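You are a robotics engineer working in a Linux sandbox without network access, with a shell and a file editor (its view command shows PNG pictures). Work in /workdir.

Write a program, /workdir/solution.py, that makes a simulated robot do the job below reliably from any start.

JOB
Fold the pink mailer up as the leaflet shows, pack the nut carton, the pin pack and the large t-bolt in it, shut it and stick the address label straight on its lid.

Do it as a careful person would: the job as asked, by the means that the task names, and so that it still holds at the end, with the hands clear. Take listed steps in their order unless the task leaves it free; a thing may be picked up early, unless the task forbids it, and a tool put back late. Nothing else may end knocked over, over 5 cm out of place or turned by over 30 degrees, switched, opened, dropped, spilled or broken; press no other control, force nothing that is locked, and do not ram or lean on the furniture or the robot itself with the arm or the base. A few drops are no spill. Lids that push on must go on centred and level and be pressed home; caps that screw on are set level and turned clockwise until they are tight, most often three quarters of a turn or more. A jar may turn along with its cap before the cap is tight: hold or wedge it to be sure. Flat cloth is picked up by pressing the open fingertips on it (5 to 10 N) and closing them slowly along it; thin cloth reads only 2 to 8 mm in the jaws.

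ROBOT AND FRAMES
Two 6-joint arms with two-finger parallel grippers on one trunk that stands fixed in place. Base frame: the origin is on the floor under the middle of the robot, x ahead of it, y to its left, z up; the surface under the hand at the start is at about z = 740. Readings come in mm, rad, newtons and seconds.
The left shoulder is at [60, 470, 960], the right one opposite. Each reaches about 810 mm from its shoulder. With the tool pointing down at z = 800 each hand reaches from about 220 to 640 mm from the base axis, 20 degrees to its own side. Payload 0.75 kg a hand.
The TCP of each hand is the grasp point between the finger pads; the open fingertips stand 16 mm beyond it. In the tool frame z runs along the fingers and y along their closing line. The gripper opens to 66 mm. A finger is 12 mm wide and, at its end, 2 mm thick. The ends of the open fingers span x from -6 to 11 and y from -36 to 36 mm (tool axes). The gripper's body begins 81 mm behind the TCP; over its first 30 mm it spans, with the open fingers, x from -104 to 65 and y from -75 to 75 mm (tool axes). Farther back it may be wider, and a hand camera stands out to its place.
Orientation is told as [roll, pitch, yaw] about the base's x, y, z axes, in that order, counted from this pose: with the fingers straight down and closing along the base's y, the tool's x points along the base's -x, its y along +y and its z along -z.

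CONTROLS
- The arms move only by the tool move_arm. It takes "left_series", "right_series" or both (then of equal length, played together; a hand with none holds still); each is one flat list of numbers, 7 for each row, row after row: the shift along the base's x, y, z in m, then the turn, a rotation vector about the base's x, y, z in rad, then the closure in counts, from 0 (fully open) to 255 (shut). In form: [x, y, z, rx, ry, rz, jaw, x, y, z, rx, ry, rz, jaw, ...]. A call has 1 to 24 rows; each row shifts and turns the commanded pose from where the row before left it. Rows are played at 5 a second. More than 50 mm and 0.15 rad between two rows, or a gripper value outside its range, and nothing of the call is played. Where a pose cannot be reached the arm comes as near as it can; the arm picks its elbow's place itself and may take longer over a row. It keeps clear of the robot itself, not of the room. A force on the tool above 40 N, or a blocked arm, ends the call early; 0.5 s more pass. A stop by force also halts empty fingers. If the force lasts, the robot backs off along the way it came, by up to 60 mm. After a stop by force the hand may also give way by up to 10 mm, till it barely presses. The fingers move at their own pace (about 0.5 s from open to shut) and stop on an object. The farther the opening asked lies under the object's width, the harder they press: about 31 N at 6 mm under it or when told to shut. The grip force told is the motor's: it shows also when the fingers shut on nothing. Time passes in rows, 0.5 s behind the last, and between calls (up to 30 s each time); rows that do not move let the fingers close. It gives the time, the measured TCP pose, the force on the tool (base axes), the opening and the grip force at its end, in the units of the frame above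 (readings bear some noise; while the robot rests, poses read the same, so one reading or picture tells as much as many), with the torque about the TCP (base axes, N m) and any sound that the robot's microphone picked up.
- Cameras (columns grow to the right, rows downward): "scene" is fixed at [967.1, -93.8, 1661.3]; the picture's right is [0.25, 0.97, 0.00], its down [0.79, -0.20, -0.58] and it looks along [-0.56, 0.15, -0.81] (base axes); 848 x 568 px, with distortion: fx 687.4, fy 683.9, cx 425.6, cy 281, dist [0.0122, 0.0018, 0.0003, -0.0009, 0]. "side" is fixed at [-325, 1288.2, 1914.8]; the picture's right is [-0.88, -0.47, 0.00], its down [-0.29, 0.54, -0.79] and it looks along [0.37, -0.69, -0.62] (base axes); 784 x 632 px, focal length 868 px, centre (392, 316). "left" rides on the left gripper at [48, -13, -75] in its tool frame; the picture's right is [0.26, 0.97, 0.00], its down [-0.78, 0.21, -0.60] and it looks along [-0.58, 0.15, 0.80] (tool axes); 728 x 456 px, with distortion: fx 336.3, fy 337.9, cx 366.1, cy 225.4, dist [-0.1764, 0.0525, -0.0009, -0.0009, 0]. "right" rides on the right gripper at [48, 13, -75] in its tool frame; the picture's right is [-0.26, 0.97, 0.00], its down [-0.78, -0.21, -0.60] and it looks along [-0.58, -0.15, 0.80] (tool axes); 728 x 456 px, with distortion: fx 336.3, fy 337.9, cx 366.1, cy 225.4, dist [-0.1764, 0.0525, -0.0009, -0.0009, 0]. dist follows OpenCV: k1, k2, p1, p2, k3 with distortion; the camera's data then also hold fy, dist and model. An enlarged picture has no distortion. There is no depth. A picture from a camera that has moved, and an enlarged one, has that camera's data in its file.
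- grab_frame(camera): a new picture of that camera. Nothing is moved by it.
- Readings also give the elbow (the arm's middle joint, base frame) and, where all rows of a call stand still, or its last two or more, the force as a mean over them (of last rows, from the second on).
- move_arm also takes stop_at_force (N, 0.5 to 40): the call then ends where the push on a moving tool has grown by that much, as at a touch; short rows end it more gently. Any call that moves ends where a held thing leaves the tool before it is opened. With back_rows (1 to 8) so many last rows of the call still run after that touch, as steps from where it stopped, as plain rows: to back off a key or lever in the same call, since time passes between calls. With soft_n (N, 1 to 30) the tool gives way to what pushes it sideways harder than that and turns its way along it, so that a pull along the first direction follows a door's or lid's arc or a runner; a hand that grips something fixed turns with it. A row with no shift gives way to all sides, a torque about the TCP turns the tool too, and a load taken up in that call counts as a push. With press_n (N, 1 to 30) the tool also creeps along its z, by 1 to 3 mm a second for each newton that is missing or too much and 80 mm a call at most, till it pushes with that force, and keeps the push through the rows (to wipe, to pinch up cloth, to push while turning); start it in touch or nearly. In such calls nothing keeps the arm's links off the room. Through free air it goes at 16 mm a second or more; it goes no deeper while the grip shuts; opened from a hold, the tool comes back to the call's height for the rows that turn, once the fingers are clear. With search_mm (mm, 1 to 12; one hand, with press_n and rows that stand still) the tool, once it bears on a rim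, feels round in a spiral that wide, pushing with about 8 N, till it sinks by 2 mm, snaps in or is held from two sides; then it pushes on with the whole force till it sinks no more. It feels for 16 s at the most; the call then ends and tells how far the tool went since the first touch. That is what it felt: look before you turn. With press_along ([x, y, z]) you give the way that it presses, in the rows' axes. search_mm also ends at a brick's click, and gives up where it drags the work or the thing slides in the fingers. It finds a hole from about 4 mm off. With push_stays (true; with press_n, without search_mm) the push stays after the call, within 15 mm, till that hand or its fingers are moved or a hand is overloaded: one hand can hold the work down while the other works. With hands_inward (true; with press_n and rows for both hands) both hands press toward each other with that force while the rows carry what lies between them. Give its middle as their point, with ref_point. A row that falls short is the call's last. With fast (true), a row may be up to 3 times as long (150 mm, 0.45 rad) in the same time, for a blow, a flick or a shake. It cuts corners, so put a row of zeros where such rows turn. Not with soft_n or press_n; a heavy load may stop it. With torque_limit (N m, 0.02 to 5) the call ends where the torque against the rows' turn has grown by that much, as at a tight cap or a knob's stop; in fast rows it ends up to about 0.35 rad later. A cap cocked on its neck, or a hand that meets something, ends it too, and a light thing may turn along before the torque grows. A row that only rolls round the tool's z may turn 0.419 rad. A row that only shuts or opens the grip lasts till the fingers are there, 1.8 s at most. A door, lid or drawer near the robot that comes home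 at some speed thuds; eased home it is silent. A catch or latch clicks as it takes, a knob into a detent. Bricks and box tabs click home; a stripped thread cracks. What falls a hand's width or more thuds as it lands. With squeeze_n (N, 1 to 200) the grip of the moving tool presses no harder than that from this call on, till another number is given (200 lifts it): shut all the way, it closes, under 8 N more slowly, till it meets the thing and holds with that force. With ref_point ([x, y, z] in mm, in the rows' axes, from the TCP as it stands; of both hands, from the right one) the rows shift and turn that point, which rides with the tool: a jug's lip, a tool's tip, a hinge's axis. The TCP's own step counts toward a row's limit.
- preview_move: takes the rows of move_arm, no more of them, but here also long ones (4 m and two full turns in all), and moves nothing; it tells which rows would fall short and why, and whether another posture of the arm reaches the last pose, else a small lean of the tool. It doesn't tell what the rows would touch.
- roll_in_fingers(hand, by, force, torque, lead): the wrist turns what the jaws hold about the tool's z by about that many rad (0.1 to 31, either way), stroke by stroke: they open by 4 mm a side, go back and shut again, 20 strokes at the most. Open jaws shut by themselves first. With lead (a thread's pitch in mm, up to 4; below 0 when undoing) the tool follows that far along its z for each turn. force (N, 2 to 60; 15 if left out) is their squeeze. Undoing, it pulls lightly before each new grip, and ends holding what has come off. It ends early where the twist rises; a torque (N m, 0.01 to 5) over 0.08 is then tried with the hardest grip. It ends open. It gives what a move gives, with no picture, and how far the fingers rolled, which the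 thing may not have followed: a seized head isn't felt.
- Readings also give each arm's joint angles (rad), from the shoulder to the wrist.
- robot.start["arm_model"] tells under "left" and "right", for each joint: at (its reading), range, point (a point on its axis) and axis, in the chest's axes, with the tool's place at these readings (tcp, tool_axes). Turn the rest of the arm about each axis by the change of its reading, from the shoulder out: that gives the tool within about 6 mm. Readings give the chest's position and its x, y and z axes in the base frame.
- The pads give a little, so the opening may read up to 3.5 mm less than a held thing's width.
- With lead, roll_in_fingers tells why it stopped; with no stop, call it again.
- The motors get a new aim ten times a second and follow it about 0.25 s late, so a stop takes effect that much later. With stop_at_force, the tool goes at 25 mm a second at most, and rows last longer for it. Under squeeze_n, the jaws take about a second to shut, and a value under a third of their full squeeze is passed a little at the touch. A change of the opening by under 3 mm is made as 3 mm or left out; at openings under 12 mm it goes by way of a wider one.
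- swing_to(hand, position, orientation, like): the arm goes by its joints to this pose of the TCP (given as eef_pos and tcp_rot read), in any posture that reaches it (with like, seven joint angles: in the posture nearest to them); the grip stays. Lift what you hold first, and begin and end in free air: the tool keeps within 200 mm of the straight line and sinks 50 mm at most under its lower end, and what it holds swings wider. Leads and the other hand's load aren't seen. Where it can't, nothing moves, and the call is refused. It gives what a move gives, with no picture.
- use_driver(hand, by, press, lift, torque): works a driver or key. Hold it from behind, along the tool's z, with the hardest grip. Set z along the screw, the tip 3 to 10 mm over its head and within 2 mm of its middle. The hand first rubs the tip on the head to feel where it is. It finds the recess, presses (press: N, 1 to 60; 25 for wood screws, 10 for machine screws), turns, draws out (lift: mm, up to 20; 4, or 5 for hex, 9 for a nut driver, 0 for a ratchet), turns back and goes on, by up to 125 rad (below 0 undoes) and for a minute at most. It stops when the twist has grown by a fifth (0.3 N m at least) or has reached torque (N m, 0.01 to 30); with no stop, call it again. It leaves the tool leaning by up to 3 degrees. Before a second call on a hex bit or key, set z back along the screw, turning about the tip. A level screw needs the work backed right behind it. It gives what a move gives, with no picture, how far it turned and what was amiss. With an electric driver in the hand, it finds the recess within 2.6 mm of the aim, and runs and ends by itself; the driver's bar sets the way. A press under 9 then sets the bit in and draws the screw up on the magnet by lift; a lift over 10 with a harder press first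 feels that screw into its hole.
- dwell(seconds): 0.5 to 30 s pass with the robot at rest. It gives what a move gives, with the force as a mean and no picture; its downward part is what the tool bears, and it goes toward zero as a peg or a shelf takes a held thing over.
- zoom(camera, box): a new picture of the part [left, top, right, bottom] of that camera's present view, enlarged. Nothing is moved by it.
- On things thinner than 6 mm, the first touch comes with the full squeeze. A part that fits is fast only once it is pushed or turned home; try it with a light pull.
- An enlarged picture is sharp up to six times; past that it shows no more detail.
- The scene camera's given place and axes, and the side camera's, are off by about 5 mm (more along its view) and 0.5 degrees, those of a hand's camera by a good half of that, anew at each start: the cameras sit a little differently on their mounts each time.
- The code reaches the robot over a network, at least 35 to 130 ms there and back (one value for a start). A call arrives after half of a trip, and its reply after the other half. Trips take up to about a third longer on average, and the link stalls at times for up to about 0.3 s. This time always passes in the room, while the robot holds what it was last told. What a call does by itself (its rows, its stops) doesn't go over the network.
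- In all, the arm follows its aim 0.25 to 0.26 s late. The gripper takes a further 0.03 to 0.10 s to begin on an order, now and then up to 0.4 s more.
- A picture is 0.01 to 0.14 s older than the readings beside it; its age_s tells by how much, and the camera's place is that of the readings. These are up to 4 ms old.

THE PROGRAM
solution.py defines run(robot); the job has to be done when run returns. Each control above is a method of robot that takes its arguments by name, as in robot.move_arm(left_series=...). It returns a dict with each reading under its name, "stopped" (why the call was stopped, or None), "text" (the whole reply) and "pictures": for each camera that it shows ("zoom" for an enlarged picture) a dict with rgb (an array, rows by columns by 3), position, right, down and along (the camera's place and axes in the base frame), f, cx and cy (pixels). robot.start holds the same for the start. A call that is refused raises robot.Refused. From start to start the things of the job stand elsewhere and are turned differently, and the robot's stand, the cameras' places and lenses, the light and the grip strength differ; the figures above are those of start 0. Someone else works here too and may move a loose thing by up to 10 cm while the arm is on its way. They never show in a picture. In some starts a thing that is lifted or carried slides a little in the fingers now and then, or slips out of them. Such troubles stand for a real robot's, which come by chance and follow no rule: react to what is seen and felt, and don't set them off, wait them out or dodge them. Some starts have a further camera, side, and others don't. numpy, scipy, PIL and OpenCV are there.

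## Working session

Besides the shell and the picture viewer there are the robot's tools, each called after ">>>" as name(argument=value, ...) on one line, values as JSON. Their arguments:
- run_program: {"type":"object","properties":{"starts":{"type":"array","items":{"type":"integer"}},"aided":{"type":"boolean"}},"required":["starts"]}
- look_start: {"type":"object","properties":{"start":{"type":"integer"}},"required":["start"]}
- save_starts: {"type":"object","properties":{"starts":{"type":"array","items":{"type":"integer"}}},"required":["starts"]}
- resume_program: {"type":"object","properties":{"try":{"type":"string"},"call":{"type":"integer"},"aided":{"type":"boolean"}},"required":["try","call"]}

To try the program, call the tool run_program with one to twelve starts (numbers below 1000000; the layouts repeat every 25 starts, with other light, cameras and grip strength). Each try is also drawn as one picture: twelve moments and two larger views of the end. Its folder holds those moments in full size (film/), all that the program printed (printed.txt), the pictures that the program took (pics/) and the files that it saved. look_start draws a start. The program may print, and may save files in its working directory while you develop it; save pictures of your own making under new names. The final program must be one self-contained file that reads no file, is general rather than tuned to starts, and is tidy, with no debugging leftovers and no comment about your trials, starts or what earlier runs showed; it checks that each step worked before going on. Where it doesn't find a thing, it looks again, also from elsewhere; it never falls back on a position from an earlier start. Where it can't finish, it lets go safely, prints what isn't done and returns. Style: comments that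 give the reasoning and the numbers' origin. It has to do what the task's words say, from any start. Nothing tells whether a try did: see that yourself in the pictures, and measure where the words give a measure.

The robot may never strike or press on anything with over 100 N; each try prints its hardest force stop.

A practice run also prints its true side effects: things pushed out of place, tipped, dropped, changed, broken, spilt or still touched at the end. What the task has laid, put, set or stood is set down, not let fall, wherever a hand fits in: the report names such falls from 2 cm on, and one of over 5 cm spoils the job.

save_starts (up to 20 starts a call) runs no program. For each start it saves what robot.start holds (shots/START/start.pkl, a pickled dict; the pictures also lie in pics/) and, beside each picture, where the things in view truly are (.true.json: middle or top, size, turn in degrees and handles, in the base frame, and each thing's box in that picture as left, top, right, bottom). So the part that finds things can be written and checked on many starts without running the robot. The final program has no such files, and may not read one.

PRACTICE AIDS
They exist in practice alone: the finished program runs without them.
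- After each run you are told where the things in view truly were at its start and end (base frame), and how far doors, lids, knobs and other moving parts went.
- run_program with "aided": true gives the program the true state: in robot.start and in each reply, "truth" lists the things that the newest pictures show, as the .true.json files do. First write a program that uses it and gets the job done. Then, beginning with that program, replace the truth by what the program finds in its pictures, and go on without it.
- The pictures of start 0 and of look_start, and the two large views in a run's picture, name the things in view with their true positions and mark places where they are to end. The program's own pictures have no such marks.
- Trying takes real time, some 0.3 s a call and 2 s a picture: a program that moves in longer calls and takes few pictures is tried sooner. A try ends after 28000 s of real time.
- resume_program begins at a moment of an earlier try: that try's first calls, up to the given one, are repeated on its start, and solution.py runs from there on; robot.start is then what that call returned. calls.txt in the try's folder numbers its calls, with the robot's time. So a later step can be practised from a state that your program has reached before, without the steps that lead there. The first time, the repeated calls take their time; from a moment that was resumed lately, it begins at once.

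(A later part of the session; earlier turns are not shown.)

```bash
cd /workdir; sed -n 1,300p src/f_fold.py
```

```text
# ---------------------------------------------------------------------------------------------
# Folding.
# ---------------------------------------------------------------------------------------------
def leaning_axes(lean, closing):
    """Tool axes with the hand's body leaning over by the level vector `lean` (its length in rad)."""
    return tool_axes(-turn(cross(UP, lean)) @ UP, closing)


def axes_across(closing, sideways, flip):
    """Tool axes for fingers that close exactly along `closing` and point as far down as that lets
    them, then swung by `sideways` about that line. flip (+1 or -1) is one of the two ways round."""
    closing = unit(closing)
    level = unit(cross(UP, closing))
    return tool_axes(cross(level, closing) * np.cos(sideways) - level * np.sin(sideways), flip * closing)


def finger_way(point, axes, finger, opening, order=None, push=(0, 0, 0)):
    """The waypoint that sets the lower corner of one fingertip (+1 or -1 along the tool's y) at a point."""
    corner = axes[:, 1] * finger * opening / 2 - axes[:, 0] * 5.5 * np.clip(axes[2, 0] / 0.05, -1, 1)
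    return Way(point - corner, axes, jaw_for(opening if order is None else order), push, cross(corner, push))


def pair_way(first, second, sideways, flip, order=None, push=(0, 0, 0)):
    """The waypoint that sets the two fingertips at two points."""
    opening = np.linalg.norm(first - second)
    return Way((first + second) / 2, axes_across(first - second, sideways, flip),
               jaw_for(opening if order is None else order), push)


def backed_off(way, by):
    return Way(way.tip + by * UP, way.axes, way.jaw)


def swings(most, step=0.2):
    """Options (cost, (sideways, flip)) for axes_across; upright is cheapest."""
    return [(s * s, (s, flip)) for s in np.arange(-most, most + 0.01, step) for flip in (1, -1)]


def on_own_side(*spots):
    return {hand: [(u, v * s) for u, v in spots] for hand, s in SIDE.items()}


class Press:
    """Holds the mailer by pressing shut fingertips on the flat card, at one of the spots (u, v) that
    are given for the hand that holds."""

    def __init__(self, mailer, spots, force=20):
        self.mailer, self.spots, self.force, self.touched = mailer, spots, force, []

    def options(self, hand):
        return [(0.15 * i + 0.6 * lean ** 2 + 0.2 * bearing ** 2, (spot, lean, bearing, yaw))
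                for i, spot in enumerate(self.spots[hand]) for lean in (0.15, 0.35, 0.55, 0.75)
                for bearing in (-0.9, -0.45, 0, 0.45, 0.9) for yaw in np.arange(8) * np.pi / 4]

    def stroke(self, hand, option):
        spot, lean, bearing, yaw = option
        point = self.mailer.frame(*spot, CARD)
        toward = about_z(bearing) @ unit((shoulder(hand) - point) * (1, 1, 0))
        way = finger_way(point, leaning_axes(lean * toward, about_z(yaw) @ toward), 0, 0)
        return [backed_off(way, 40), way]

    def take(self, rig, hand, way):
        rig.move({hand: backed_off(way, 6)}, step=15)
        rig.settle([hand], 2.5, 1)
        rig.move({hand: [way, Way(push=-self.force * UP)]}, step=4, free=False, rest=1)

    def release(self, rig, hand):
        way = rig[hand].goal
        rig.move({hand: [Way(), backed_off(way, 8)]}, step=4, free=False)
        rig.move({hand: backed_off(way, 40)})


class Pinch:
    """Holds the mailer by pinching a standing panel at one of the spots (u, v) and pressing it down."""
    force = 12

    def __init__(self, mailer, name, spots, opening=30, touched=(), centre=None):
        self.mailer, self.name, self.spots, self.opening = mailer, name, spots, opening
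        self.touched, self.centre = [name, *touched], centre

    def options(self, hand):
        return [(0.15 * i + 0.6 * cost, (spot, swing)) for i, spot in enumerate(self.spots) for cost, swing in swings(0.8, 0.1)]

    def stroke(self, hand, option):
        spot, swing = option
        normal = self.mailer.placing(self.name)[0][:, 2]
        way = Way(self.mailer.point(self.name, flat(spot)), axes_across(normal, *swing), jaw_for(self.opening))
        return [backed_off(way, by) for by in (55, 36, 18, 0)]

    def take(self, rig, hand, way):
        rig.move({hand: way}, step=12, squeeze_n=30)
        rig.settle([hand], 1.5, 2)
        rig.move({hand: [Way(jaw=SHUT)] * 5}, free=False)
        bear(rig, hand, way.tip if self.centre is None else self.centre, self.force)

    def release(self, rig, hand):
        let_go(rig, hand, self.opening)


def with_holder(rig, hands, mailer, name, options, stroke, hold, angles, touched=()):
    """Plans a stroke of one of the hands that takes a panel through the given angles, sets the other
    hand on the mailer and brings the first to the stroke's start. Gives that hand and its option."""
    card, rest = mailer.cloud(), mailer.cloud([*family(name), *hold.touched, *touched])
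    swept = np.vstack([mailer.bent({name: a}).cloud(hold.touched) for a in angles])
    grips = {h: Stroke(rig, h, hold.options(h), functools.partial(hold.stroke, h), swept) for h in map(other_hand, hands)}
    hand, work, grip = best_pair(rig, [Stroke(rig, h, options, stroke, rest) for h in hands], grips, name)
    holder = other_hand(hand)
    if min(p.gap_to_arm(posed_now(rig[hand])) for p in grip.poses) < 30:
        go_home(rig, hand, card)
    travel(rig, holder, grip.poses[0].q, grip.poses[0].way.jaw, card)
    hold.take(rig, holder, grip.poses[-1].way)
    travel(rig, hand, work.poses[0].q, work.poses[0].way.jaw, card)
    return hand, work.option


class Crease:
    """Places in the plane across a crease that lies on the table, at a distance `along` it."""

    def __init__(self, mailer, name, along=0.0):
        _, point, out, _ = PANELS[name]
        self.out = mailer.frame.way(*out, 0)
        self.line = cross(UP, self.out)
        self.origin = mailer.frame(flat(point)) + along * self.line

    def ray(self, angle):
        return self.out * np.cos(rad(angle)) + UP * np.sin(rad(angle))

    def at(self, angle, radius):
        return self.origin + radius * self.ray(angle)


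def felt_height(rig, hand, point, way):
    """Presses the fingertip that a waypoint has at a point down there, and tells how much too high it reads."""
    rig.move({hand: [backed_off(way, 5), way]}, step=8, free=False, rest=2)
    tip, axes = rig[hand].pose()
    rig.move({hand: backed_off(way, 6)}, step=8, free=False)
    return (tip + axes @ way.axes.T @ (point - way.tip) - point)[2]


def pinch_lift(rig, mailer, name, length, places, behind, end, squeeze):
    """Raises a panel that lies flat. One finger presses the card down just behind the crease, the
    other closes on the cut edge, and the hand rolls over the first with the edge stuck to the second."""
    press = 1.8 * squeeze * -UP

    def ways(option, shift=np.zeros(3), level=0.0):
        along, (sideways, flip) = option
        crease = Crease(mailer, name, along)
        pivot = crease.at(0, -behind) + CARD / 2 * UP

        def way(tilt, opening, order=None, push=(0, 0, 0)):
            return finger_way(pivot + shift, axes_across(crease.ray(tilt + level), sideways, flip), -flip, opening, order, push)

        # The outer finger stands a card's thickness lower, and bears 4 N.
        tilt, order = -np.degrees(CARD / 66), length + behind - 15
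        rest, standing, closed = way(tilt, 66), way(tilt, 66, 66, press), way(tilt, length + behind, order, press)
        for w in standing, closed:
            w.push, w.twist = w.push - 4 * UP, w.twist + cross(33 * crease.out, -4 * UP)
        lift = []
        for angle in np.r_[0, 2, np.arange(5, end + 1, 5)]:
            edge = crease.at(angle, length) - pivot
            tilt, span = np.degrees(np.arctan2(edge[2], edge @ crease.out)) - 0.7, np.linalg.norm(edge)
            lift.append(way(tilt, span, order, press))
        release = [way(tilt, span + 4, None, press)] * 3 + [way(tilt, span + 4), backed_off(way(tilt, span + 4), 12)]
        return [backed_off(rest, 45), backed_off(rest, 5)], [rest, standing], [closed] * 5, lift, release

    def stroke(option):
        land, down, _, lift, release = ways(option)
        return [land[0], down[0], lift[len(lift) // 2], release[-1]]

    # Swung farther over, a fingertip meets the edge with its very corner only, and rides over it.
    options = [(0.1 * i + 5 * cost, (along, swing)) for i, along in enumerate(places) for cost, swing in swings(0.5, 0.1)
               if Crease(mailer, name, along).at(0, 66)[0] > rig.room.edge + 12]
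    card = mailer.cloud()
    hand, plan = best_hand(rig, SIDE, options, stroke, mailer.cloud(leave_out=[name]), name)
    along, swing = plan.option
    crease = Crease(mailer, name, along)
    go_home(rig, other_hand(hand), card)
    travel(rig, hand, plan.poses[0].q, OPEN, card)
    rig.move({hand: backed_off(plan.poses[1].way, 12)}, step=12, squeeze_n=squeeze)
    # Both fingers have to bear, which takes a hand that is level to a degree. So each feels its ground first.
    outer, inner = (felt_height(rig, hand, point, finger_way(point, axes_across(crease.ray(-5 * finger), *swing), finger * swing[1], 66,
                                                             push=-12 * UP))
                    for finger, point in ((1, crease.at(0, 71 - behind) - CARD / 2 * UP), (-1, crease.at(0, -behind - 2) + CARD / 2 * UP)))
    rig.check(max(abs(outer), abs(inner)) < 7, f'the {name} does not lie where it should')
    for shift in (0, 2, 4):
        land, down, close, lift, release = ways(plan.option, shift * crease.out + inner * UP, np.degrees((outer - inner) / 66))
        rig.move({hand: land[1]}, step=12)
        rig.settle([hand])
        rig.move({hand: down}, step=3, free=False, rest=1)
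        rig.move({hand: close}, free=False)
        if not rig.real or rig[hand].opening > length + behind - 8:
            break
        # The outer finger stood on the card and has missed its edge.
        rig.move({hand: [Way(), backed_off(close[0], 6), land[1]]}, step=4, free=False, rest=2)
    else:
        raise Trouble(f'the fingers miss the edge of the {name}')
    rig.move({hand: lift}, step=4, free=False, rest=5)
    rig.move({hand: release}, step=6, free=False)
    rig.move({hand: backed_off(release[-1], 60)})


def sweep(rig, mailer, name, places, hold, path, angles, turn_at, seconds):
    """Pushes a raised panel over with the inner face of the trailing finger. path(crease) gives
    (place of that fingertip, opening, lean of the hand, push)."""
    def ways(option):
        along, (sideways, flip) = option
        crease = Crease(mailer, name, along)
        return [finger_way(point, axes_across(crease.ray(-lean), sideways, flip), flip, opening, push=push)
                for point, opening, lean, push in path(crease)]

    def stroke(option):
        way = ways(option)
        return [backed_off(way[0], 45), *way[::3], backed_off(way[-1], 30)]

    options = [(0.1 * i + 2 * cost, (along, swing)) for i, along in enumerate(places) for cost, swing in swings(0.6)]
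    hand, option = with_holder(rig, SIDE, mailer, name, options, stroke, hold, angles)
    way = ways(option)
    rig.move({hand: way[0]}, step=12)
    rig.settle([hand], 1.5, 2)
    rig.move({hand: way[1:turn_at]}, step=12, free=False)
    if seconds:
        rig.wait(seconds)
    rig.move({hand: way[turn_at:]}, step=16, free=False)
    rig.move({hand: backed_off(way[-1], 45)})
    hold.release(rig, other_hand(hand))


def fold_over(rig, mailer, name, length, places, spots, end, seconds, inset=12):
    """Folds a raised panel right over, since a crease keeps only about half of its bend."""
    start = mailer.angles[name]
    depth = min(inset, length * np.sin(rad(start)) - 3)

    def path(crease):
        yield crease.at(start, length) - depth * UP + 7 * crease.out, 66, 10, np.zeros(3)
        for a in np.linspace(start, 90, 9):
            yield (crease.at(a, length) - np.interp(a, (start, 70), (depth, inset)) * UP, np.interp(a, (50, 90), (66, 30)),
                   np.interp(a, (50, 90), (10, 3)), -np.interp(a, (30, 70), (4, 1)) * crease.out)
        for a in np.linspace(100, end, 8):
            yield (crease.at(a, length - inset) + np.interp(a, (120, 180), (0, CARD * 1.5)) * UP, 24, 3,
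                   np.interp(a, (160, 178), (length / 25, 4)) * crease.ray(a + 90))
        for a in np.linspace(end, 75, 6):
            yield crease.at(a, length - inset) + CARD * 1.5 * UP, np.interp(a, (75, 110), (36, 24)), 3, np.zeros(3)

    sweep(rig, mailer, name, places, Press(mailer, spots), path, np.linspace(start, end, 5), 18, seconds)


def fold_front(rig, mailer):
    """Held for some seconds, a crease keeps 0.59 of its bend. This one has to keep 86 to 91 degrees, or
    the side walls cannot be rolled in. If it came out short before, it is folded that much farther."""
    angle = mailer.angles['front']
    end = 150 + (min(88 - angle, 6) / 0.59 if angle > 70 else 0)
    fold_over(rig, mailer, 'front', 58.3, (-35, 35, -55, 55, -70, 70), on_own_side((22, 20), (22, 50)), end, 8)


def fold_back_ear(rig, side, mailer):
    # A side wall holds down only the ear next to it.
    spots = on_own_side((80, 20), (30, 20), (30, 50))
    spots[side] += on_own_side((30, 110), (-30, 125))[side]
    fold_over(rig, mailer, side + ' back ear', 49, (0,), spots, 178, 0.5, inset=10)


def fold_front_ear(rig, hand, mailer):
    """One finger stays outside the standing front wall while the other swings round the corner and
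    pinches the ear against the wall's inside."""
    s, name = SIDE[hand], hand + ' front ear'
    mailer = mailer.bent({'front': 82})

    def place(inward, beyond):
        return mailer.point('front', (-53.5 - 31, s * (83.7 + beyond), CARD / 2 + inward))

    behind = 40 * np.sin(rad(min(mailer.angles[name], 0))) - 23
    pairs = [((behind, 30), (-22, -32)), ((0, 30), (-20, -28)), ((18, 22), (-16, -26)), ((28, 6), (-12, -26)),
             ((27, -11), (-7, -26)), ((17, -23), (-3, -26)), ((8, -26), (-1, -26))]

    def ways(option):
        lean, flip = option
        level = [pair_way(place(*a), place(*b), 0, flip) for a, b in pairs]
        return [Way(w.tip, turn(cross(UP, lean * mailer.frame.way(0, s, 0))) @ w.axes, w.jaw) for w in level]

    def stroke(option):
        way = ways(option)
        return [backed_off(way[0], 45), *way[::2], backed_off(way[-1], 45)]

    hold = Pinch(mailer.bent({'front': 80}), 'front', [(-101, -v * s) for v in (44, 54)], 24)
    options = [(lean + 4 * lean ** 2, (lean, flip)) for lean in (0, 0.1, 0.2, 0.3, 0.4) for flip in (1, -1)]
    way = ways(with_holder(rig, [hand], mailer, name, options, stroke, hold, (0, 90))[1])
    rig.move({hand: way[0]}, step=15, squeeze_n=20)
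    rig.move({hand: way[1:] + [Way(jaw=SHUT)] * 5}, step=14, free=False)
    rig.move({hand: way[-1:1:-1]}, step=16, free=False)
    rig.move({hand: backed_off(way[2], 45)})
    hold.release(rig, other_hand(hand))


def ear_way(mailer, hand, angle, lean, flip, jaw=SHUT):
    """The waypoint for a grip on a back ear with the back wall at an angle; lean is toward the front."""
    name = hand + ' back ear'
    point = mailer.bent({'back': angle}).point(name, flat((53.5 + 40, SIDE[hand] * (83.7 + 22))))
    return Way(point, axes_across(mailer.frame.way(0, 1, 0), rad(lean), flip), jaw)
```

```bash
cd /workdir; sed -n 300,570p src/f_fold.py
```

```text
    return Way(point, axes_across(mailer.frame.way(0, 1, 0), rad(lean), flip), jaw)


def raise_back(rig, hand, mailer, keep=False):
    """Takes the back wall up by its ear, till it stays half up or, with `keep`, till the hand holds it
    upright. The hand has to turn with the wall and cannot turn a whole right angle, so it takes the
    wall part of the way, lets it set and grips anew."""
    def ways(option):
        first, last, flip = option
        start = mailer.angles['back']
        return [ear_way(mailer, hand, start + by, first + by, flip) for by in np.linspace(0, last - first, 9)]

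    def stroke(option):
        way = ways(option)
        return [Way(way[0].tip - 55 * way[0].axes[:, 2], way[0].axes, jaw_for(26)), *way[::2]]

    hold, holder = Press(mailer, on_own_side((-10, 110), (-10, 30), (-25, 130))), other_hand(hand)
    for stage in range(6):
        rest = 90 - mailer.angles['back']
        spans = {rest} if keep and rest < 56 else {min(span, rest) for span in (64, 52, 42)}
        options = [(0.05 * (max(spans) - span) + (span < rest) + 0.02 * abs(50 - last), (last - span, last, flip))
                   for span in spans for last in (60, 54, 44, 34) for flip in (1, -1) if last - span > -15]
        if stage == 0:
            option = with_holder(rig, [hand], mailer, 'back', options, stroke, hold, (90 - rest, 60, 90))[1]
        else:
            _, plan = best_hand(rig, [hand], options, stroke, mailer.cloud(family('back')), 'back', [posed_now(rig[holder])])
            travel(rig, hand, plan.poses[0].q, plan.poses[0].way.jaw, mailer.cloud())
            option = plan.option
        way, span = ways(option), option[1] - option[0]
        rig.move({hand: Way(way[0].tip, way[0].axes, jaw_for(26))}, step=14, squeeze_n=40)
        rig.settle([hand], 1.2, 2)
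        rig.move({hand: [Way(jaw=SHUT)] * 5}, free=False)
        rig.move({hand: way[1:]}, step=14, free=False)
        if keep and span > rest - 0.1:
            bear(rig, hand, mailer.frame(45, 40 * SIDE[hand], 0), 10)
            hold.release(rig, holder)
            return mailer.bent({'back': 90})
        # A crease takes its set in some seconds. Led back, the wall does not snap out of the fingers.
        rig.wait(6)
        kept = 0.52 * (90 - rest + span)
        back = ear_way(mailer, hand, kept + 8, option[1] - 0.92 * kept + 8, option[2])
        rig.move({hand: [w for w, a in zip(way, np.linspace(90 - rest, 90 - rest + span, 9)) if a > kept + 8][::-1] + [back]},
                 step=14, free=False)
        let_go(rig, hand, away=-55 * back.axes[:, 2])
        mailer = survey(rig, mailer.bent({'back': kept}), {'back': (0, 75)}, [hand], twice=False)
        # Below some 35 degrees the lid would tip the blank over backward.
        if not keep and mailer.angles['back'] > 39:
            return hold.release(rig, holder)
    raise Trouble('the back wall does not stay up')


def form_box(rig, hand, mailer):
    """One hand holds the back wall up while the other rolls its side in and then holds that."""
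    other = other_hand(hand)
    mailer = survey(rig, raise_back(rig, hand, mailer, keep=True), {'back': (75, 99)}, [other])
    # The hand gives way to the wall. If that leans back, its ear stands too high for the side to close.
    way, crease = rig[hand].goal, Crease(mailer, 'back')
    bend = turn(rad(mailer.angles['back'] - 90) * crease.line)
    rig.move({hand: Way(crease.origin + bend @ (way.tip - crease.origin), bend @ way.axes, None, way.push, way.twist)}, free=False, rest=2)
    mailer = close_side(rig, other, mailer.bent({'back': 90}), True)
    let_go(rig, hand)
    close_side(rig, hand, survey(rig, mailer, {}, [hand]), False)
    for each in SIDE:
        let_go(rig, each)


def finished_side(side):
    return dict.fromkeys(['front', 'back'] + [f'{side} {part}' for part in ('front ear', 'back ear', 'outer', 'top', 'inner')], 90)


def bear(rig, hand, point, force):
    """Makes a hand that grips the mailer press it on the table, with the load centred at the point."""
    push = -force * UP
    rig.move({hand: Way(push=push, twist=cross(point - rig[hand].goal.tip, push))}, free=False, rest=2)


class Side(Crease):
    """A side in cross-section: the outer wall, the 5 mm wide top and the inner wall."""

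    def __init__(self, mailer, hand):
        super().__init__(mailer, hand + ' outer', 18 * SIDE[hand])
        self.mailer, self.hand = mailer, hand
        self.outer, self.top, self.inner = (mailer.angles[f'{hand} {part}'] for part in ('outer', 'top', 'inner'))

    def on_inner(self, outer, top, inner, length):
        """A point on the outside of the inner wall."""
        slope = outer + top + inner
        return self.at(outer, 57.5) + 5 * self.ray(outer + top) + length * self.ray(slope) + CARD / 2 * self.ray(slope - 90)

    def way(self, swing, finger, point, opening, lean, order=None, push=(0, 0, 0)):
        """finger is 1 for the outer one and -1 for the inner one; the hand leans outward."""
        return finger_way(point, axes_across(self.ray(-lean), *swing), finger * swing[1], opening, order, push)

    def begin(self, rig, stroke):
        """Chooses a swing for the stroke and brings the hand to its start."""
        hand = self.hand
        card = self.mailer.cloud(family(hand + ' outer') + [hand + ' front ear', hand + ' back ear'])
        _, plan = best_hand(rig, [hand], swings(0.4, 0.1), stroke, card, hand + ' wall', [posed_now(rig[other_hand(hand)])])
        travel(rig, hand, plan.poses[0].q, plan.poses[0].way.jaw, self.mailer.cloud())
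        return plan.option


def stand_side(rig, hand, mailer):
    """Lifts a side by its raised edge, pinches it and holds it upright till it stays half up."""
    side = Side(mailer, hand)
    edge = side.on_inner(side.outer, side.top, side.inner, 57)

    def ways(swing):
        lift = [side.way(swing, 1, edge - min(12, edge[2] - TABLE - 4) * UP + 7 * side.out, 66, 15)]
        lift += [side.way(swing, 1, side.on_inner(side.outer + (32 - side.outer) * t, 5 * t, side.inner + (45 - side.inner) * t, 57) - 13 * UP,
                          66, 15 - 5 * t, push=-(4.5 - 3 * t) * side.out) for t in np.linspace(0, 1, 9)]
        grip = [side.way(swing, 1, side.on_inner(32, 5, 45, 44), opening, 8) for opening in (44, 22, CARD)] + [Way(jaw=SHUT)] * 4
        stand = [side.way(swing, 1, side.on_inner(a, 0, np.interp(a, (32, 90), (50, 3)), 43), CARD, np.interp(a, (32, 90), (8, 0)), 0)
                 for a in np.linspace(38, 90, 8)]
        leave = [side.way(swing, 1, side.on_inner(*at), opening, lean) for *at, opening, lean in
                 ((84, 0, 3, 43, 24, 0), (70, 0, 8, 48, 40, 4), (50, 0, 15, 58, 40, 8))]
        return lift, grip, stand, leave + [backed_off(leave[-1], 35)]

    def stroke(swing):
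        lift, _, stand, leave = ways(swing)
        return [backed_off(lift[0], 60), lift[0], lift[-1], stand[-1], leave[-1]]

    lift, grip, stand, leave = ways(side.begin(rig, stroke))
    rig.move({hand: lift[0]}, step=12, squeeze_n=10)
    rig.settle([hand], 1.5, 2)
    rig.move({hand: lift[1:] + grip}, step=12, free=False)
    rig.move({hand: stand}, step=12, free=False)
    rig.wait(6)
    rig.move({hand: leave}, step=20, free=False)


def roll_side(rig, hand, mailer):
    """Pushes a side that stands half up against the ears and rolls its inner wall in over them.
    The tabs reach their slots only if the first of the two creases at the top takes most of its right
    angle. A push far from them bends the second one, so the finger keeps close till the first is bent."""
    side, near = Side(mailer, hand), 11
    sprung = side.top + side.inner > 85

    def ways(swing):
        if sprung:
            # It was rolled before and has sprung back. The outer finger stands it up again.
            roll = [side.way(swing, 1, side.at(outer, 51) + side.ray(outer - 90), opening, 25)
                    for outer, opening in ((side.outer - 4, 46), (70, 36), (90, 30))]
            come = [Way(roll[0].tip + 12 * side.out + z * UP, roll[0].axes, roll[0].jaw) for z in (55, 4)]
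        else:
            edge = side.on_inner(side.outer - 4, 0, 15, 57)
            come = [side.way(swing, -1, edge + 20 * side.out + z * UP, 40, 12) for z in (30, TABLE + 72 - edge[2])]
            roll = [side.way(swing, -1, side.on_inner(outer, 3, 22, near), 40, lean) for outer, lean in ((75, 16), (90, 20))]
        for top, bend, length, lean in ((12, 36, near, 22), (27, 38, near, 24), (42, 40, near, 24), (57, 40, near, 24),
                                        (72, 40, near, 24), (85, 40, near, 24), *[(90, 45, near, 24)] * 6,
                                        (90, 52, 17, 18), (90, 58, 24, 11), (90, 62, 32, 4))[4 * sprung:]:
            point, fold = side.on_inner(90, top, bend, length), top + bend
            opening = ((side.origin - point) @ side.out + CARD / 2 + np.interp(fold, (45, 90), (20, 0))) / np.cos(rad(lean))
            # A crease yields to about 75 N mm. Past the level, the outer finger takes the sideways part.
            normal = 75 / (length + 5) * side.ray(180 + fold)
            push = normal[2] * UP + min(normal @ side.out, -1.5) * side.out
            roll.append(side.way(swing, -1, point, opening, lean, push=push))
        return come, roll

    def stroke(swing):
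        come, roll = ways(swing)
        return [*come, *roll[:7:2], *roll[-5::2]]

    swing = side.begin(rig, stroke)
    come, roll = ways(swing)
    rig.move({hand: come[1]}, step=15, squeeze_n=40)
    rig.settle([hand], 1.5, 2)
    clicks = rig.clicks
    rig.move({hand: roll[:-3]}, step=10, free=False)
    rig.move({hand: roll[-3:]}, step=10, free=False)
    if snap_tabs(rig, side, swing, clicks):
        return True
    # The hand leaves as it came, so that the side springs back no faster than it.
    rig.move({hand: [Way(w.tip + 3 * UP, w.axes, w.jaw) for w in roll[-1:-4:-1]]
              + [side.way(swing, 1, side.at(outer, 50) + 2 * side.out, 44, 22) for outer in (88, 70, 48)]}, step=12, free=False)
    rig.move({hand: Way(rig[hand].goal.tip + 10 * side.out + 60 * UP)})
    return False


def right_front(rig, hand, mailer):
    """A crease stays where it is put within some 14 degrees, and the front wall is left leaning out
    by the work on its ears. They then stand too high for the side to close, so it is pushed upright."""
    def ways(option):
        v, lean, roll = option
        axes = leaning_axes(lean * mailer.frame.way(0, SIDE[hand], 0), mailer.frame.way(1, 0, 0)) @ about_z(roll)
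        way = Way(mailer.frame(-70, v * SIDE[hand], 48), axes, SHUT)
        edge = mailer.frame([(-54.3, by, 58.3) for by in range(-84, 85, 3)])
        way.tip += mailer.frame.way(hand_gap(way, edge) / 0.93, 0, 0)
        return [Way(way.tip + mailer.frame.way(*by), axes, SHUT) for by in ((-28, 0, 50), (-28, 0, 0), (5, 0, 0))]

    options = [(0.01 * (60 - v) + lean ** 2, (v, lean, roll)) for v in (60, 40) for lean in (0, 0.2, 0.4, 0.6)
               for roll in np.arange(4) * np.pi / 2]
    _, plan = best_hand(rig, [hand], options, ways, mailer.cloud(family('front')), 'front', [posed_now(rig[other_hand(hand)])])
    above, behind, home = ways(plan.option)
    travel(rig, hand, plan.poses[0].q, SHUT, mailer.cloud())
    rig.move({hand: behind}, step=15)
    rig.move({hand: [home, Way(), Way(), between(home, behind, 0.5), above]}, step=8, free=False)


def close_side(rig, hand, mailer, first):
    """Stands a side up and rolls it in, and gives the mailer as it is then. The other hand holds it."""
    outer, top, inner = (f'{hand} {part}' for part in ('outer', 'top', 'inner'))
    for _ in range(7):
        try:
            if mailer.angles[outer] < 33:
                stand_side(rig, hand, mailer)
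                mailer = mailer.bent({outer: 46, top: 2, inner: 21})
            else:
                if first:
                    right_front(rig, hand, mailer)
                mailer, before, first = mailer.bent({'front': 88, outer: 51, top: 50, inner: 55}), mailer, True
                if roll_side(rig, hand, before):
                    return mailer.bent(finished_side(hand))
        except Trouble as trouble:
            if not rig.real:
                raise
            print(f'closing the {hand} side: {trouble}')
            withdraw(rig, [hand])
        mailer = survey(rig, mailer, {outer: (-3, 66), inner: (-30, 75), 'back': (81, 93)}, [hand])
    raise Trouble(f'the {hand} side does not close')


def snap_tabs(rig, side, swing, clicks):
    """Pinches the double wall shut and lets the fingers slide down it. The outer wall stands on the base,
    so only the inner one is dragged along, till its two tabs click into their slots."""
    hand, arm = side.hand, rig[side.hand]

    def way(height, opening, order=None, push=0):
        return side.way(swing, 1, side.at(90, height) + CARD / 2 * side.out, opening, 0, order, push * UP)

    for height, squeeze in ((27, 12), (21, 12), (21, 18), (24, 10)):
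        # The tabs scrape over the base on their way, and jam under the least load. So the hand rather pulls up.
        rig.move({hand: [way(height, 20), way(height, 14, push=2)] + [way(height, 8, 0, 3)] * 7}, step=6, free=False, squeeze_n=40)
        # Shut, the double wall reads 5.5 mm.
        if not rig.real or arm.opening < 7.5:
            rig.move({hand: [way(22, 6.6, 10)] + [Way(jaw=SHUT)] * 7}, step=6, free=False, squeeze_n=squeeze)
            rig.move({hand: [way(z, 6.6, 0, -1.2 * squeeze) for z in (22, 12)]}, step=2, free=False, rest=2)
        if rig.clicks - clicks >= 2:
            rig.move({hand: [Way(push=-10 * UP)] * 3}, free=False, squeeze_n=30)
            bear(rig, hand, side.mailer.frame(-10, 55 * SIDE[hand], 0), 10)
            return True
        rig.move({hand: [Way()] * 2 + [Way(jaw=jaw_for(20))] * 3}, free=False)
    return False


def let_go(rig, hand, opening=26, away=55 * UP):
    way = rig[hand].goal
    rig.move({hand: [Way(), Way(), Way(jaw=jaw_for(opening))]}, free=False, rest=3)
    rig.move({hand: Way(way.tip + away)}, step=15)


def withdraw(rig, hands=SIDE):
    """After trouble: lets go and lifts the hands off the work."""
    for hand in hands:
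        arm = rig[hand]
        arm.load = NO_LOAD
        if arm.goal.tip[2] < TABLE + 190:
            try:
                let_go(rig, hand, min(arm.opening + 14, 66), 60 * unit(UP - arm.goal.axes[:, 2]))
            except Trouble as trouble:
                print(trouble)
```

```bash
cd /workdir; cat src/g_pack.py src/h_label.py
```

```text
# ---------------------------------------------------------------------------------------------
# Packing and shutting.
# ---------------------------------------------------------------------------------------------
def seen_again(rig, hand, thing, frame):
    """The frame of a thing that should lie just under a hand. It may have been moved meanwhile."""
    if not rig.real:
        return frame
    seen, share = refine(thing, [view_from(rig, hand)], frame)
    rig.check(share > 0.25 and np.linalg.norm(seen.origin - frame.origin) < 9 and abs(seen.yaw - frame.yaw) < 0.2,
              f'the {thing.name} is not where it should be')
    return seen


def pack(rig, mailer, item):
    """Takes an item from where it lies into the box."""
    lies = locate(rig, mailer, item, 'left') if rig.real else rig.room.frames.get(item)
    if lies and not in_box(mailer, lies.origin):
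        room = rig.room.without(item)
        try:
            rig.room = room.without(BOARD)
            carry(rig, mailer, item, lies)
        finally:
            rig.room = room.having(item, lies)
    rig.room = rig.room.without(item)


def carry(rig, mailer, item, lies):
    def grip(frame, swing, opening):
        axes = axes_across(frame.way(0, 1, 0), *swing)
        return Way(frame(item.balance, 0, 3 + 5.5 * abs(axes[2, 0])), axes, jaw_for(item.waist + opening))

    def goal(spin):
        return Frame(*mailer.frame(2, item.place, 0)[:2], mailer.frame.yaw + spin, TABLE + CARD)

    def stroke(option):
        take, put = grip(lies, option[0], 22), grip(goal(option[1]), option[0], 6)
        return [backed_off(take, 45), take, backed_off(take, 65), backed_off(put, 80), backed_off(put, 40), put]

    def check_grip():
        rig.check(-5 < arm.opening - item.waist < 3, f'the {item.name} is not in the fingers')

    card = mailer.cloud()
    hand, plan = best_hand(rig, SIDE, [(cost, (swing, spin)) for cost, swing in swings(0.6, 0.1) for spin in (0, np.pi)],
                           stroke, card, item.name)
    arm, (swing, spin) = rig[hand], plan.option
    go_home(rig, other_hand(hand), card)
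    travel(rig, hand, plan.poses[0].q, plan.poses[0].way.jaw, card)
    lies = seen_again(rig, hand, item, lies)
    take, put = grip(lies, swing, 22), grip(goal(spin), swing, 6)
    rig.move({hand: backed_off(take, 20)}, step=15, squeeze_n=item.squeeze)
    rig.settle([hand], 1.2, 2)
    rig.move({hand: [take] + [Way(jaw=SHUT)] * 8}, step=8, free=False)
    check_grip()
    arm.load = (lies(item.rims) - take.tip) @ take.axes
    rig.move({hand: [Way(take.tip + by * UP) for by in (10, 65)]}, step=14)
    check_grip()
    travel(rig, hand, plan.poses[3].q, card=card)
    rig.settle([hand], 1.5, 2)
    check_grip()
    rig.move({hand: Way(put.tip + 8 * UP)}, step=14)
    rig.settle([hand], 1.5, 1)
    rig.move({hand: [Way(put.tip - 0.5 * UP)] * 2 + [Way(jaw=put.jaw)] * 6}, step=3, free=False)
    arm.load = NO_LOAD
    rig.move({hand: backed_off(put, 80)}, step=14)
    seen_again(rig, hand, item, goal(spin))


class LidPinch(Pinch):
    """Holds the upright lid from the side, across the crease of a wing."""
    force = 6

    def __init__(self, mailer, side):
        super().__init__(mailer, 'lid', [(u, 58 * SIDE[side]) for u in (172, 160)], 36, [side + ' wing', 'back'])
        self.outward = mailer.frame.way(0, SIDE[side], 0)

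    def options(self, hand):
        return [(0.15 * i + (abs(lean) - 1.1) ** 2, (spot, (lean, flip))) for i, spot in enumerate(self.spots)
                for lean in (-1.5, -1.3, -1.1, -0.9, 0.9, 1.1, 1.3, 1.5) for flip in (1, -1)]

    def stroke(self, hand, option):
        way = super().stroke(hand, option)[-1]
        return [Way(way.tip + by * self.outward, way.axes, way.jaw) for by in (85, 55, 25, 0)]

    def release(self, rig, hand):
        let_go(rig, hand, self.opening, 85 * self.outward)


def wall_pinch(mailer, side):
    """A hold on a finished side wall."""
    s = SIDE[side]
    return Pinch(mailer, side + ' outer', [(u, s * (85.5 + 32)) for u in (-25, -10, -35)], 26,
                 [side + part for part in (' top', ' inner', ' front ear', ' back ear')], mailer.frame(-10, 55 * s, 0))


def fold_on_lid(rig, hand, mailer, name, places, radius, hold, end, seconds):
    """Folds the flap or a wing of the upright lid. Both fingers start behind it; the front one takes
    it round, and the back one stays behind the lid to squeeze against."""
    _, point, out, _ = PANELS[name]
    axes = mailer.placing('lid')[0]
    outward, inward, start = axes @ vec(*out, 0), axes[:, 2], mailer.angles[name]

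    def ways(option):
        place, swing, flip = option
        origin = mailer.point('lid', flat(place))
        tool = tool_axes(-turn(swing * inward) @ outward, flip * inward)

        def way(angle, clear=0.0):
            ray, back = (outward * np.cos(rad(a)) + inward * np.sin(rad(a)) for a in (angle, angle - 90))
            tip = origin + radius * ray + (np.interp(angle, (60, 120), (2.5, CARD / 2)) + clear) * back
            opening = max((tip - origin) @ inward, 0) + np.interp(angle, (90, 130, 175), (20, 4, CARD / 2))
            return Way(tip - inward * opening / 2, tool, jaw_for(opening))

        near, left = way(start, 10), way(0.5 * end, 12)
        enter = [Way(near.tip + 45 * outward, tool, near.jaw), near]
        leave = [way(a, 2) for a in np.linspace(end, 0.6 * end, 4)] + [left, Way(left.tip + 40 * outward, tool, left.jaw)]
        return enter, [way(a) for a in np.linspace(start, end, 13)], leave

    def stroke(option):
        enter, fold, leave = ways(option)
        return [enter[0], *fold[::3], leave[-1]]

    options = [(0.15 * i + swing ** 2, (place, swing, flip)) for i, place in enumerate(places)
               for swing in np.arange(-0.8, 0.81, 0.2) for flip in (1, -1)]
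    enter, fold, leave = ways(with_holder(rig, [hand], mailer, name, options, stroke, hold, (0, 90), ['lid'])[1])
    rig.move({hand: enter[1]}, step=15, squeeze_n=15)
    rig.settle([hand], 2, 1)
    rig.move({hand: fold + [Way()] * int(2 + 5 * seconds)}, step=12, free=False)
    rig.move({hand: leave}, step=16, free=False)
    hold.release(rig, other_hand(hand))


def on_lid(mailer, angle, reach, v):
    """A point on the outside of the lid. A push on the lid leans the back wall in by a degree."""
    return mailer.bent({'back': 91, 'lid': angle}).point('lid', (111.5 + reach, v, 0))


def lid_options():
    return [(abs(v) / 40 + 2 * cost, (v, swing)) for v in (-15, 0, 15) for cost, swing in swings(0.6)]


def lower_lid(rig, mailer):
    """Pushes the lid down so far that it stays half shut, with its wings in the box."""
    def ways(option):
        v, swing = option
        axes = axes_across(mailer.frame.way(1, 0, 0), *swing)
        # Sliding down the lid, the fingers also press the box on the table, which keeps it in place.
        return [finger_way(on_lid(mailer, a, np.interp(a, (0, 45), (90, 68)), v) + mailer.frame.way(3, 0, 0), axes, 0, 0)
                for a in np.linspace(mailer.angles['lid'] - 8, 74, 10)]

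    def stroke(option):
        way = ways(option)
        return [backed_off(way[0], 50), *way[::3], backed_off(way[-1], 80)]

    hand, plan = best_hand(rig, SIDE, lid_options(), stroke, (), 'lid')
    way = ways(plan.option)
    go_home(rig, other_hand(hand), mailer.cloud())
    travel(rig, hand, plan.poses[0].q, SHUT, mailer.cloud())
    rig.move({hand: way[0]}, step=15)
    rig.move({hand: way[1:] + [Way()] * 20}, step=10, free=False)
    rig.move({hand: backed_off(way[-1], 80)}, step=15)


class Backstop:
    """Shut fingertips behind the back wall, which keep the box from sliding away."""
    touched = ['back', 'lid']

    def __init__(self, mailer):
        self.mailer = mailer

    def options(self, hand):
        return [(abs(v) / 100 + (lean - 0.6) ** 2 + (back - 0.3) ** 2, (v, lean, back, roll)) for v in (0, 15)
                for lean in (0.4, 0.7, 1.0) for back in (-0.1, 0.1, 0.3) for roll in np.arange(4) * np.pi / 2]

    def stroke(self, hand, option):
        v, lean, back, roll = option
        s, frame = SIDE[hand], self.mailer.frame
        body = frame.way(np.sin(back), s * np.cos(back) * np.sin(lean), np.cos(back) * np.cos(lean))
        axes = tool_axes(-body, frame.way(1, 0, 0)) @ about_z(roll)
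        way = Way(frame(68, s * v, 49), axes, SHUT)
        # It is the flank of the fingers that meets the wall's upper edge.
        way.tip -= frame.way(hand_gap(way, frame([(53.5, s * (v + by), 58) for by in range(0, 70, 3)])), 0, 0)
        return [Way(way.tip + frame.way(*by), axes, SHUT) for by in ((15, 0, 45), (12, 0, 0), (0, 0, 0))]

    def take(self, rig, hand, way):
        rig.move({hand: Way(way.tip + self.mailer.frame.way(7, 0, 0))}, step=15)
        rig.settle([hand], 1.5, 1)
        rig.move({hand: way}, step=4, rest=1)

    def release(self, rig, hand):
        rig.move({hand: [Way(rig[hand].goal.tip + self.mailer.frame.way(15, 0, up)) for up in (0, 45)]}, step=15)


def shut_lid(rig, mailer):
    """The back finger lowers the lid while the front one bends the flap in till it is past the front wall."""
    lid, flap = mailer.angles['lid'], mailer.angles['flap']

    def ways(option):
        v, (sideways, flip) = option

        def pressing(angle, reach, tilt, opening=66, push=0):
            closing = mailer.frame.way(np.cos(rad(tilt)), 0, np.sin(rad(tilt)))
            return finger_way(on_lid(mailer, angle, reach, v), axes_across(closing, sideways, flip), flip, opening,
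                              push=-push * UP)

        def tucking(angle, bend, reach, radius):
            bent = mailer.bent({'back': 91, 'lid': angle, 'flap': bend})
            push = np.interp(bend, (flap, 110), (0, 3)) * bent.placing('flap')[0][:, 2]
            return pair_way(on_lid(mailer, angle, reach, v), bent.point('flap', (215.5 + radius, v, 0)), sideways, flip, push=push)

        high = min(lid + 2, 50)
        tuck = [tucking(*at) for at in ((lid, flap - 8, 78, 35), (high, 85, 76, 38), (high, 105, 73, 38), (high + 4, 124, 70, 37),
                                        (60, 124, 70, 35), (68, 116, 69, 30))]
        press = [pressing(69, 71, 15, 56), pressing(77, 78, 8), pressing(84, 86, 3), pressing(89, 90, 2),
                 pressing(89, 90, 2, push=8)]
        return tuck, press

    def stroke(option):
        tuck, press = ways(option)
        return [backed_off(tuck[0], 45), *tuck[::3], press[-1], backed_off(press[-1], 40)]

    hold = Backstop(mailer)
    hand, option = with_holder(rig, SIDE, mailer, 'lid', lid_options(), stroke, hold, (lid, 90), list(PANELS)[1:])
    tuck, press = ways(option)
    rig.move({hand: backed_off(tuck[0], 8)}, step=15, squeeze_n=8)
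    rig.settle([hand], 1.5, 2)
    rig.move({hand: tuck}, step=10, free=False)
    rig.move({hand: press}, step=8, free=False)
    rig.wait(5)
    rig.move({hand: backed_off(press[-2], 40)}, step=8)
    hold.release(rig, other_hand(hand))


# ---------------------------------------------------------------------------------------------
# The label. Its frame lies at the middle of the free end, with x toward the feeder.
# ---------------------------------------------------------------------------------------------
LABEL_LENGTH, LABEL_WIDTH, LABEL_LEVEL, GRIP_DEPTH = 80.0, 60.0, 815.0, 10.0


def label_axes(frame, pitch, swing):
    return axes_across(frame.way(np.sin(pitch), 0, np.cos(pitch)), *swing)


def lower_finger_way(frame, pitch, swing, x, z, opening, order=None):
    """The waypoint that has the tip of the finger under the label at x and z of the frame."""
    axes = label_axes(frame, pitch, swing)
    return Way(frame(x, 0, z) + swing[1] * axes[:, 1] * opening / 2, axes, jaw_for(opening if order is None else order))


def taking_ways(label, pitch, swing):
    """The lower finger lifts the free end till it lies along the finger; then the upper one closes."""
    into, across = vec(np.cos(pitch), -np.sin(pitch)), vec(np.sin(pitch), np.cos(pitch))

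    def way(edge, opening=50):
        return lower_finger_way(label, pitch, swing, *(edge + GRIP_DEPTH * into), opening)

    arc = [20 * vec(1 - np.cos(a), np.sin(a)) for a in np.linspace(0, 0.8 * pitch, 6)]
    come = [way(vec(-10, 50)), way(vec(-10, 0)), way(-3 * across)]
    close = [way(arc[-1], opening) for opening in (36, 22, 10, 0)] + [Way(jaw=SHUT)] * 5
    peel = [way(arc[-1] + by, 0) for by in ((5, 12), (18, 38), (30, 62), (26, 105))]
    return come, [way(edge) for edge in arc], close, peel


def label_place(mailer):
    """Where the label is to lie on the lid: 22 mm right of the middle, as the leaflet shows."""
    return Frame(*mailer.frame(-LABEL_LENGTH / 2, -22, 0)[:2], mailer.frame.yaw, TABLE + 58.5)


def laying_ways(place, last, swing):
    """The far end of the label is set on the lid and the rest rolled down from there, the hand ending
    at the pitch `last`. The opened fingers then draw back from under the near end."""
    def way(slope, tilt, clear=0.0, opening=0, back=0.0):
        chord = (LABEL_LENGTH - GRIP_DEPTH) * (1 - 0.07 * (tilt - slope) ** 2 * min(slope / 0.35, 1))
        return lower_finger_way(place, tilt, swing, LABEL_LENGTH - chord * np.cos(slope) - back, chord * np.sin(slope) + clear, opening)

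    start = max(last, 0.9)
    come = [way(start + 0.05, start, clear) for clear in (50, 6)]
    lay = [way(s, np.interp(s, (0.3, start), (last, start))) for s in np.linspace(start + 0.05, 0.07, 12)]
    leave = [way(0.07, last, 0, opening) for opening in (4, 8, 12, 16, 16, 16)]
    return come, lay, leave + [way(0.07, last, clear, 16, back) for back, clear in ((6, 0), (14, 1), (22, 5), (24, 20))]


def stick_label(rig, mailer):
    hand, card, place = 'right', mailer.cloud(), label_place(mailer)
    feeder = locate(rig, mailer, FEEDER, hand) if rig.real else rig.room.frames[FEEDER]

    def taking(option):
        come, lift, close, peel = taking_ways(Frame(*feeder.origin[:2], feeder.yaw, LABEL_LEVEL), *option)
        return [come[0], come[1], lift[-1], close[3], peel[-1]]

    def laying(option):
        come, lay, leave = laying_ways(place, *option)
        return [come[0], *lay[::4], lay[-1], leave[-2], backed_off(leave[-1], 30)]

    def lay_plan(take):
        options = [(abs(last - 0.7), (last, take.option[1])) for last in np.arange(0.6, 1.3, 0.1)]
        return Stroke(rig, hand, options, laying).best(limit=rig.limit)

    room = rig.room
    try:
        # The fingers come close to the feeder's front, so there only its top counts.
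        rig.room = room.having(FEEDER, Frame(*feeder(16, 0, 0)[:2], feeder.yaw, TABLE - 14))
        takes = [take for flip in (1, -1) for take in Stroke(
            rig, hand, [(2 * (pitch - 0.7) + cost, (pitch, swing)) for pitch in np.arange(0.7, 1.41, 0.1)
                        for cost, swing in swings(0.6) if swing[1] == flip], taking, card).best(count=4)]
    finally:
        rig.room = room
    plans = [(take, lay) for take in takes for lay in lay_plan(take)]
    if not plans:
        raise Trouble('the hands cannot get at the label')
    take, lay = min(plans, key=lambda both: both[0].cost + both[1].cost)
    rig.cost = max(rig.cost, lay.cost)
    go_home(rig, 'left', card)
    travel(rig, hand, take.poses[0].q, take.poses[0].way.jaw, card)
    come, lift, close, peel = taking_ways(Frame(*feeder.origin[:2], feeder.yaw, LABEL_LEVEL), *take.option)
    rig.move({hand: come[1]}, step=12, squeeze_n=12)
    rig.settle([hand], 1.2, 2)
    rig.move({hand: come[2:] + lift}, step=4)
    rig.move({hand: close}, step=4)
    rig.move({hand: peel}, step=6, free=False)
    rig[hand].load = np.array([(x, 0, z) for x in (-30, 0, 30) for z in (0, 35, 70)], float)
    come, down, leave = laying_ways(place, *lay.option)
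    travel(rig, hand, lay.poses[0].q, card=card)
    rig.move({hand: come[1]}, step=12)
    rig.settle([hand], 1.2, 2)
    rig.move({hand: down}, step=5)
    rig[hand].load = NO_LOAD
    rig.move({hand: leave}, step=4)
    rig.move({hand: backed_off(leave[-1], 30)})


def press_label(rig, mailer):
    """Dabs the label down all over, from the end that was laid first."""
    place = label_place(mailer)
    spots = [place(x, y * (-1) ** i, -2) for i, x in enumerate((70, 50, 30, 10)) for y in (-19, 0, 19)]

    def ways(option):
        swing, yaw = option
        return [finger_way(point, axes_across(place.way(np.cos(yaw), np.sin(yaw), 0), *swing), 0, 0) for point in spots]

    def stroke(option):
        way = ways(option)
        return [backed_off(way[0], 40), way[2], way[-1], backed_off(way[-1], 40)]

    hand, plan = best_hand(rig, SIDE, [(cost, (swing, yaw)) for cost, swing in swings(0.6) for yaw in (0, 0.8, 1.6, 2.4)],
                           stroke, (), 'label')
    go_home(rig, other_hand(hand), mailer.cloud())
    travel(rig, hand, plan.poses[0].q, SHUT, mailer.cloud())
    for way in ways(plan.option):
        rig.move({hand: [backed_off(way, 10), way, *[Way(push=-7 * UP)] * 3, Way(), backed_off(way, 10)]}, step=8, free=False)
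    rig.move({hand: plan.poses[-1].way})
```

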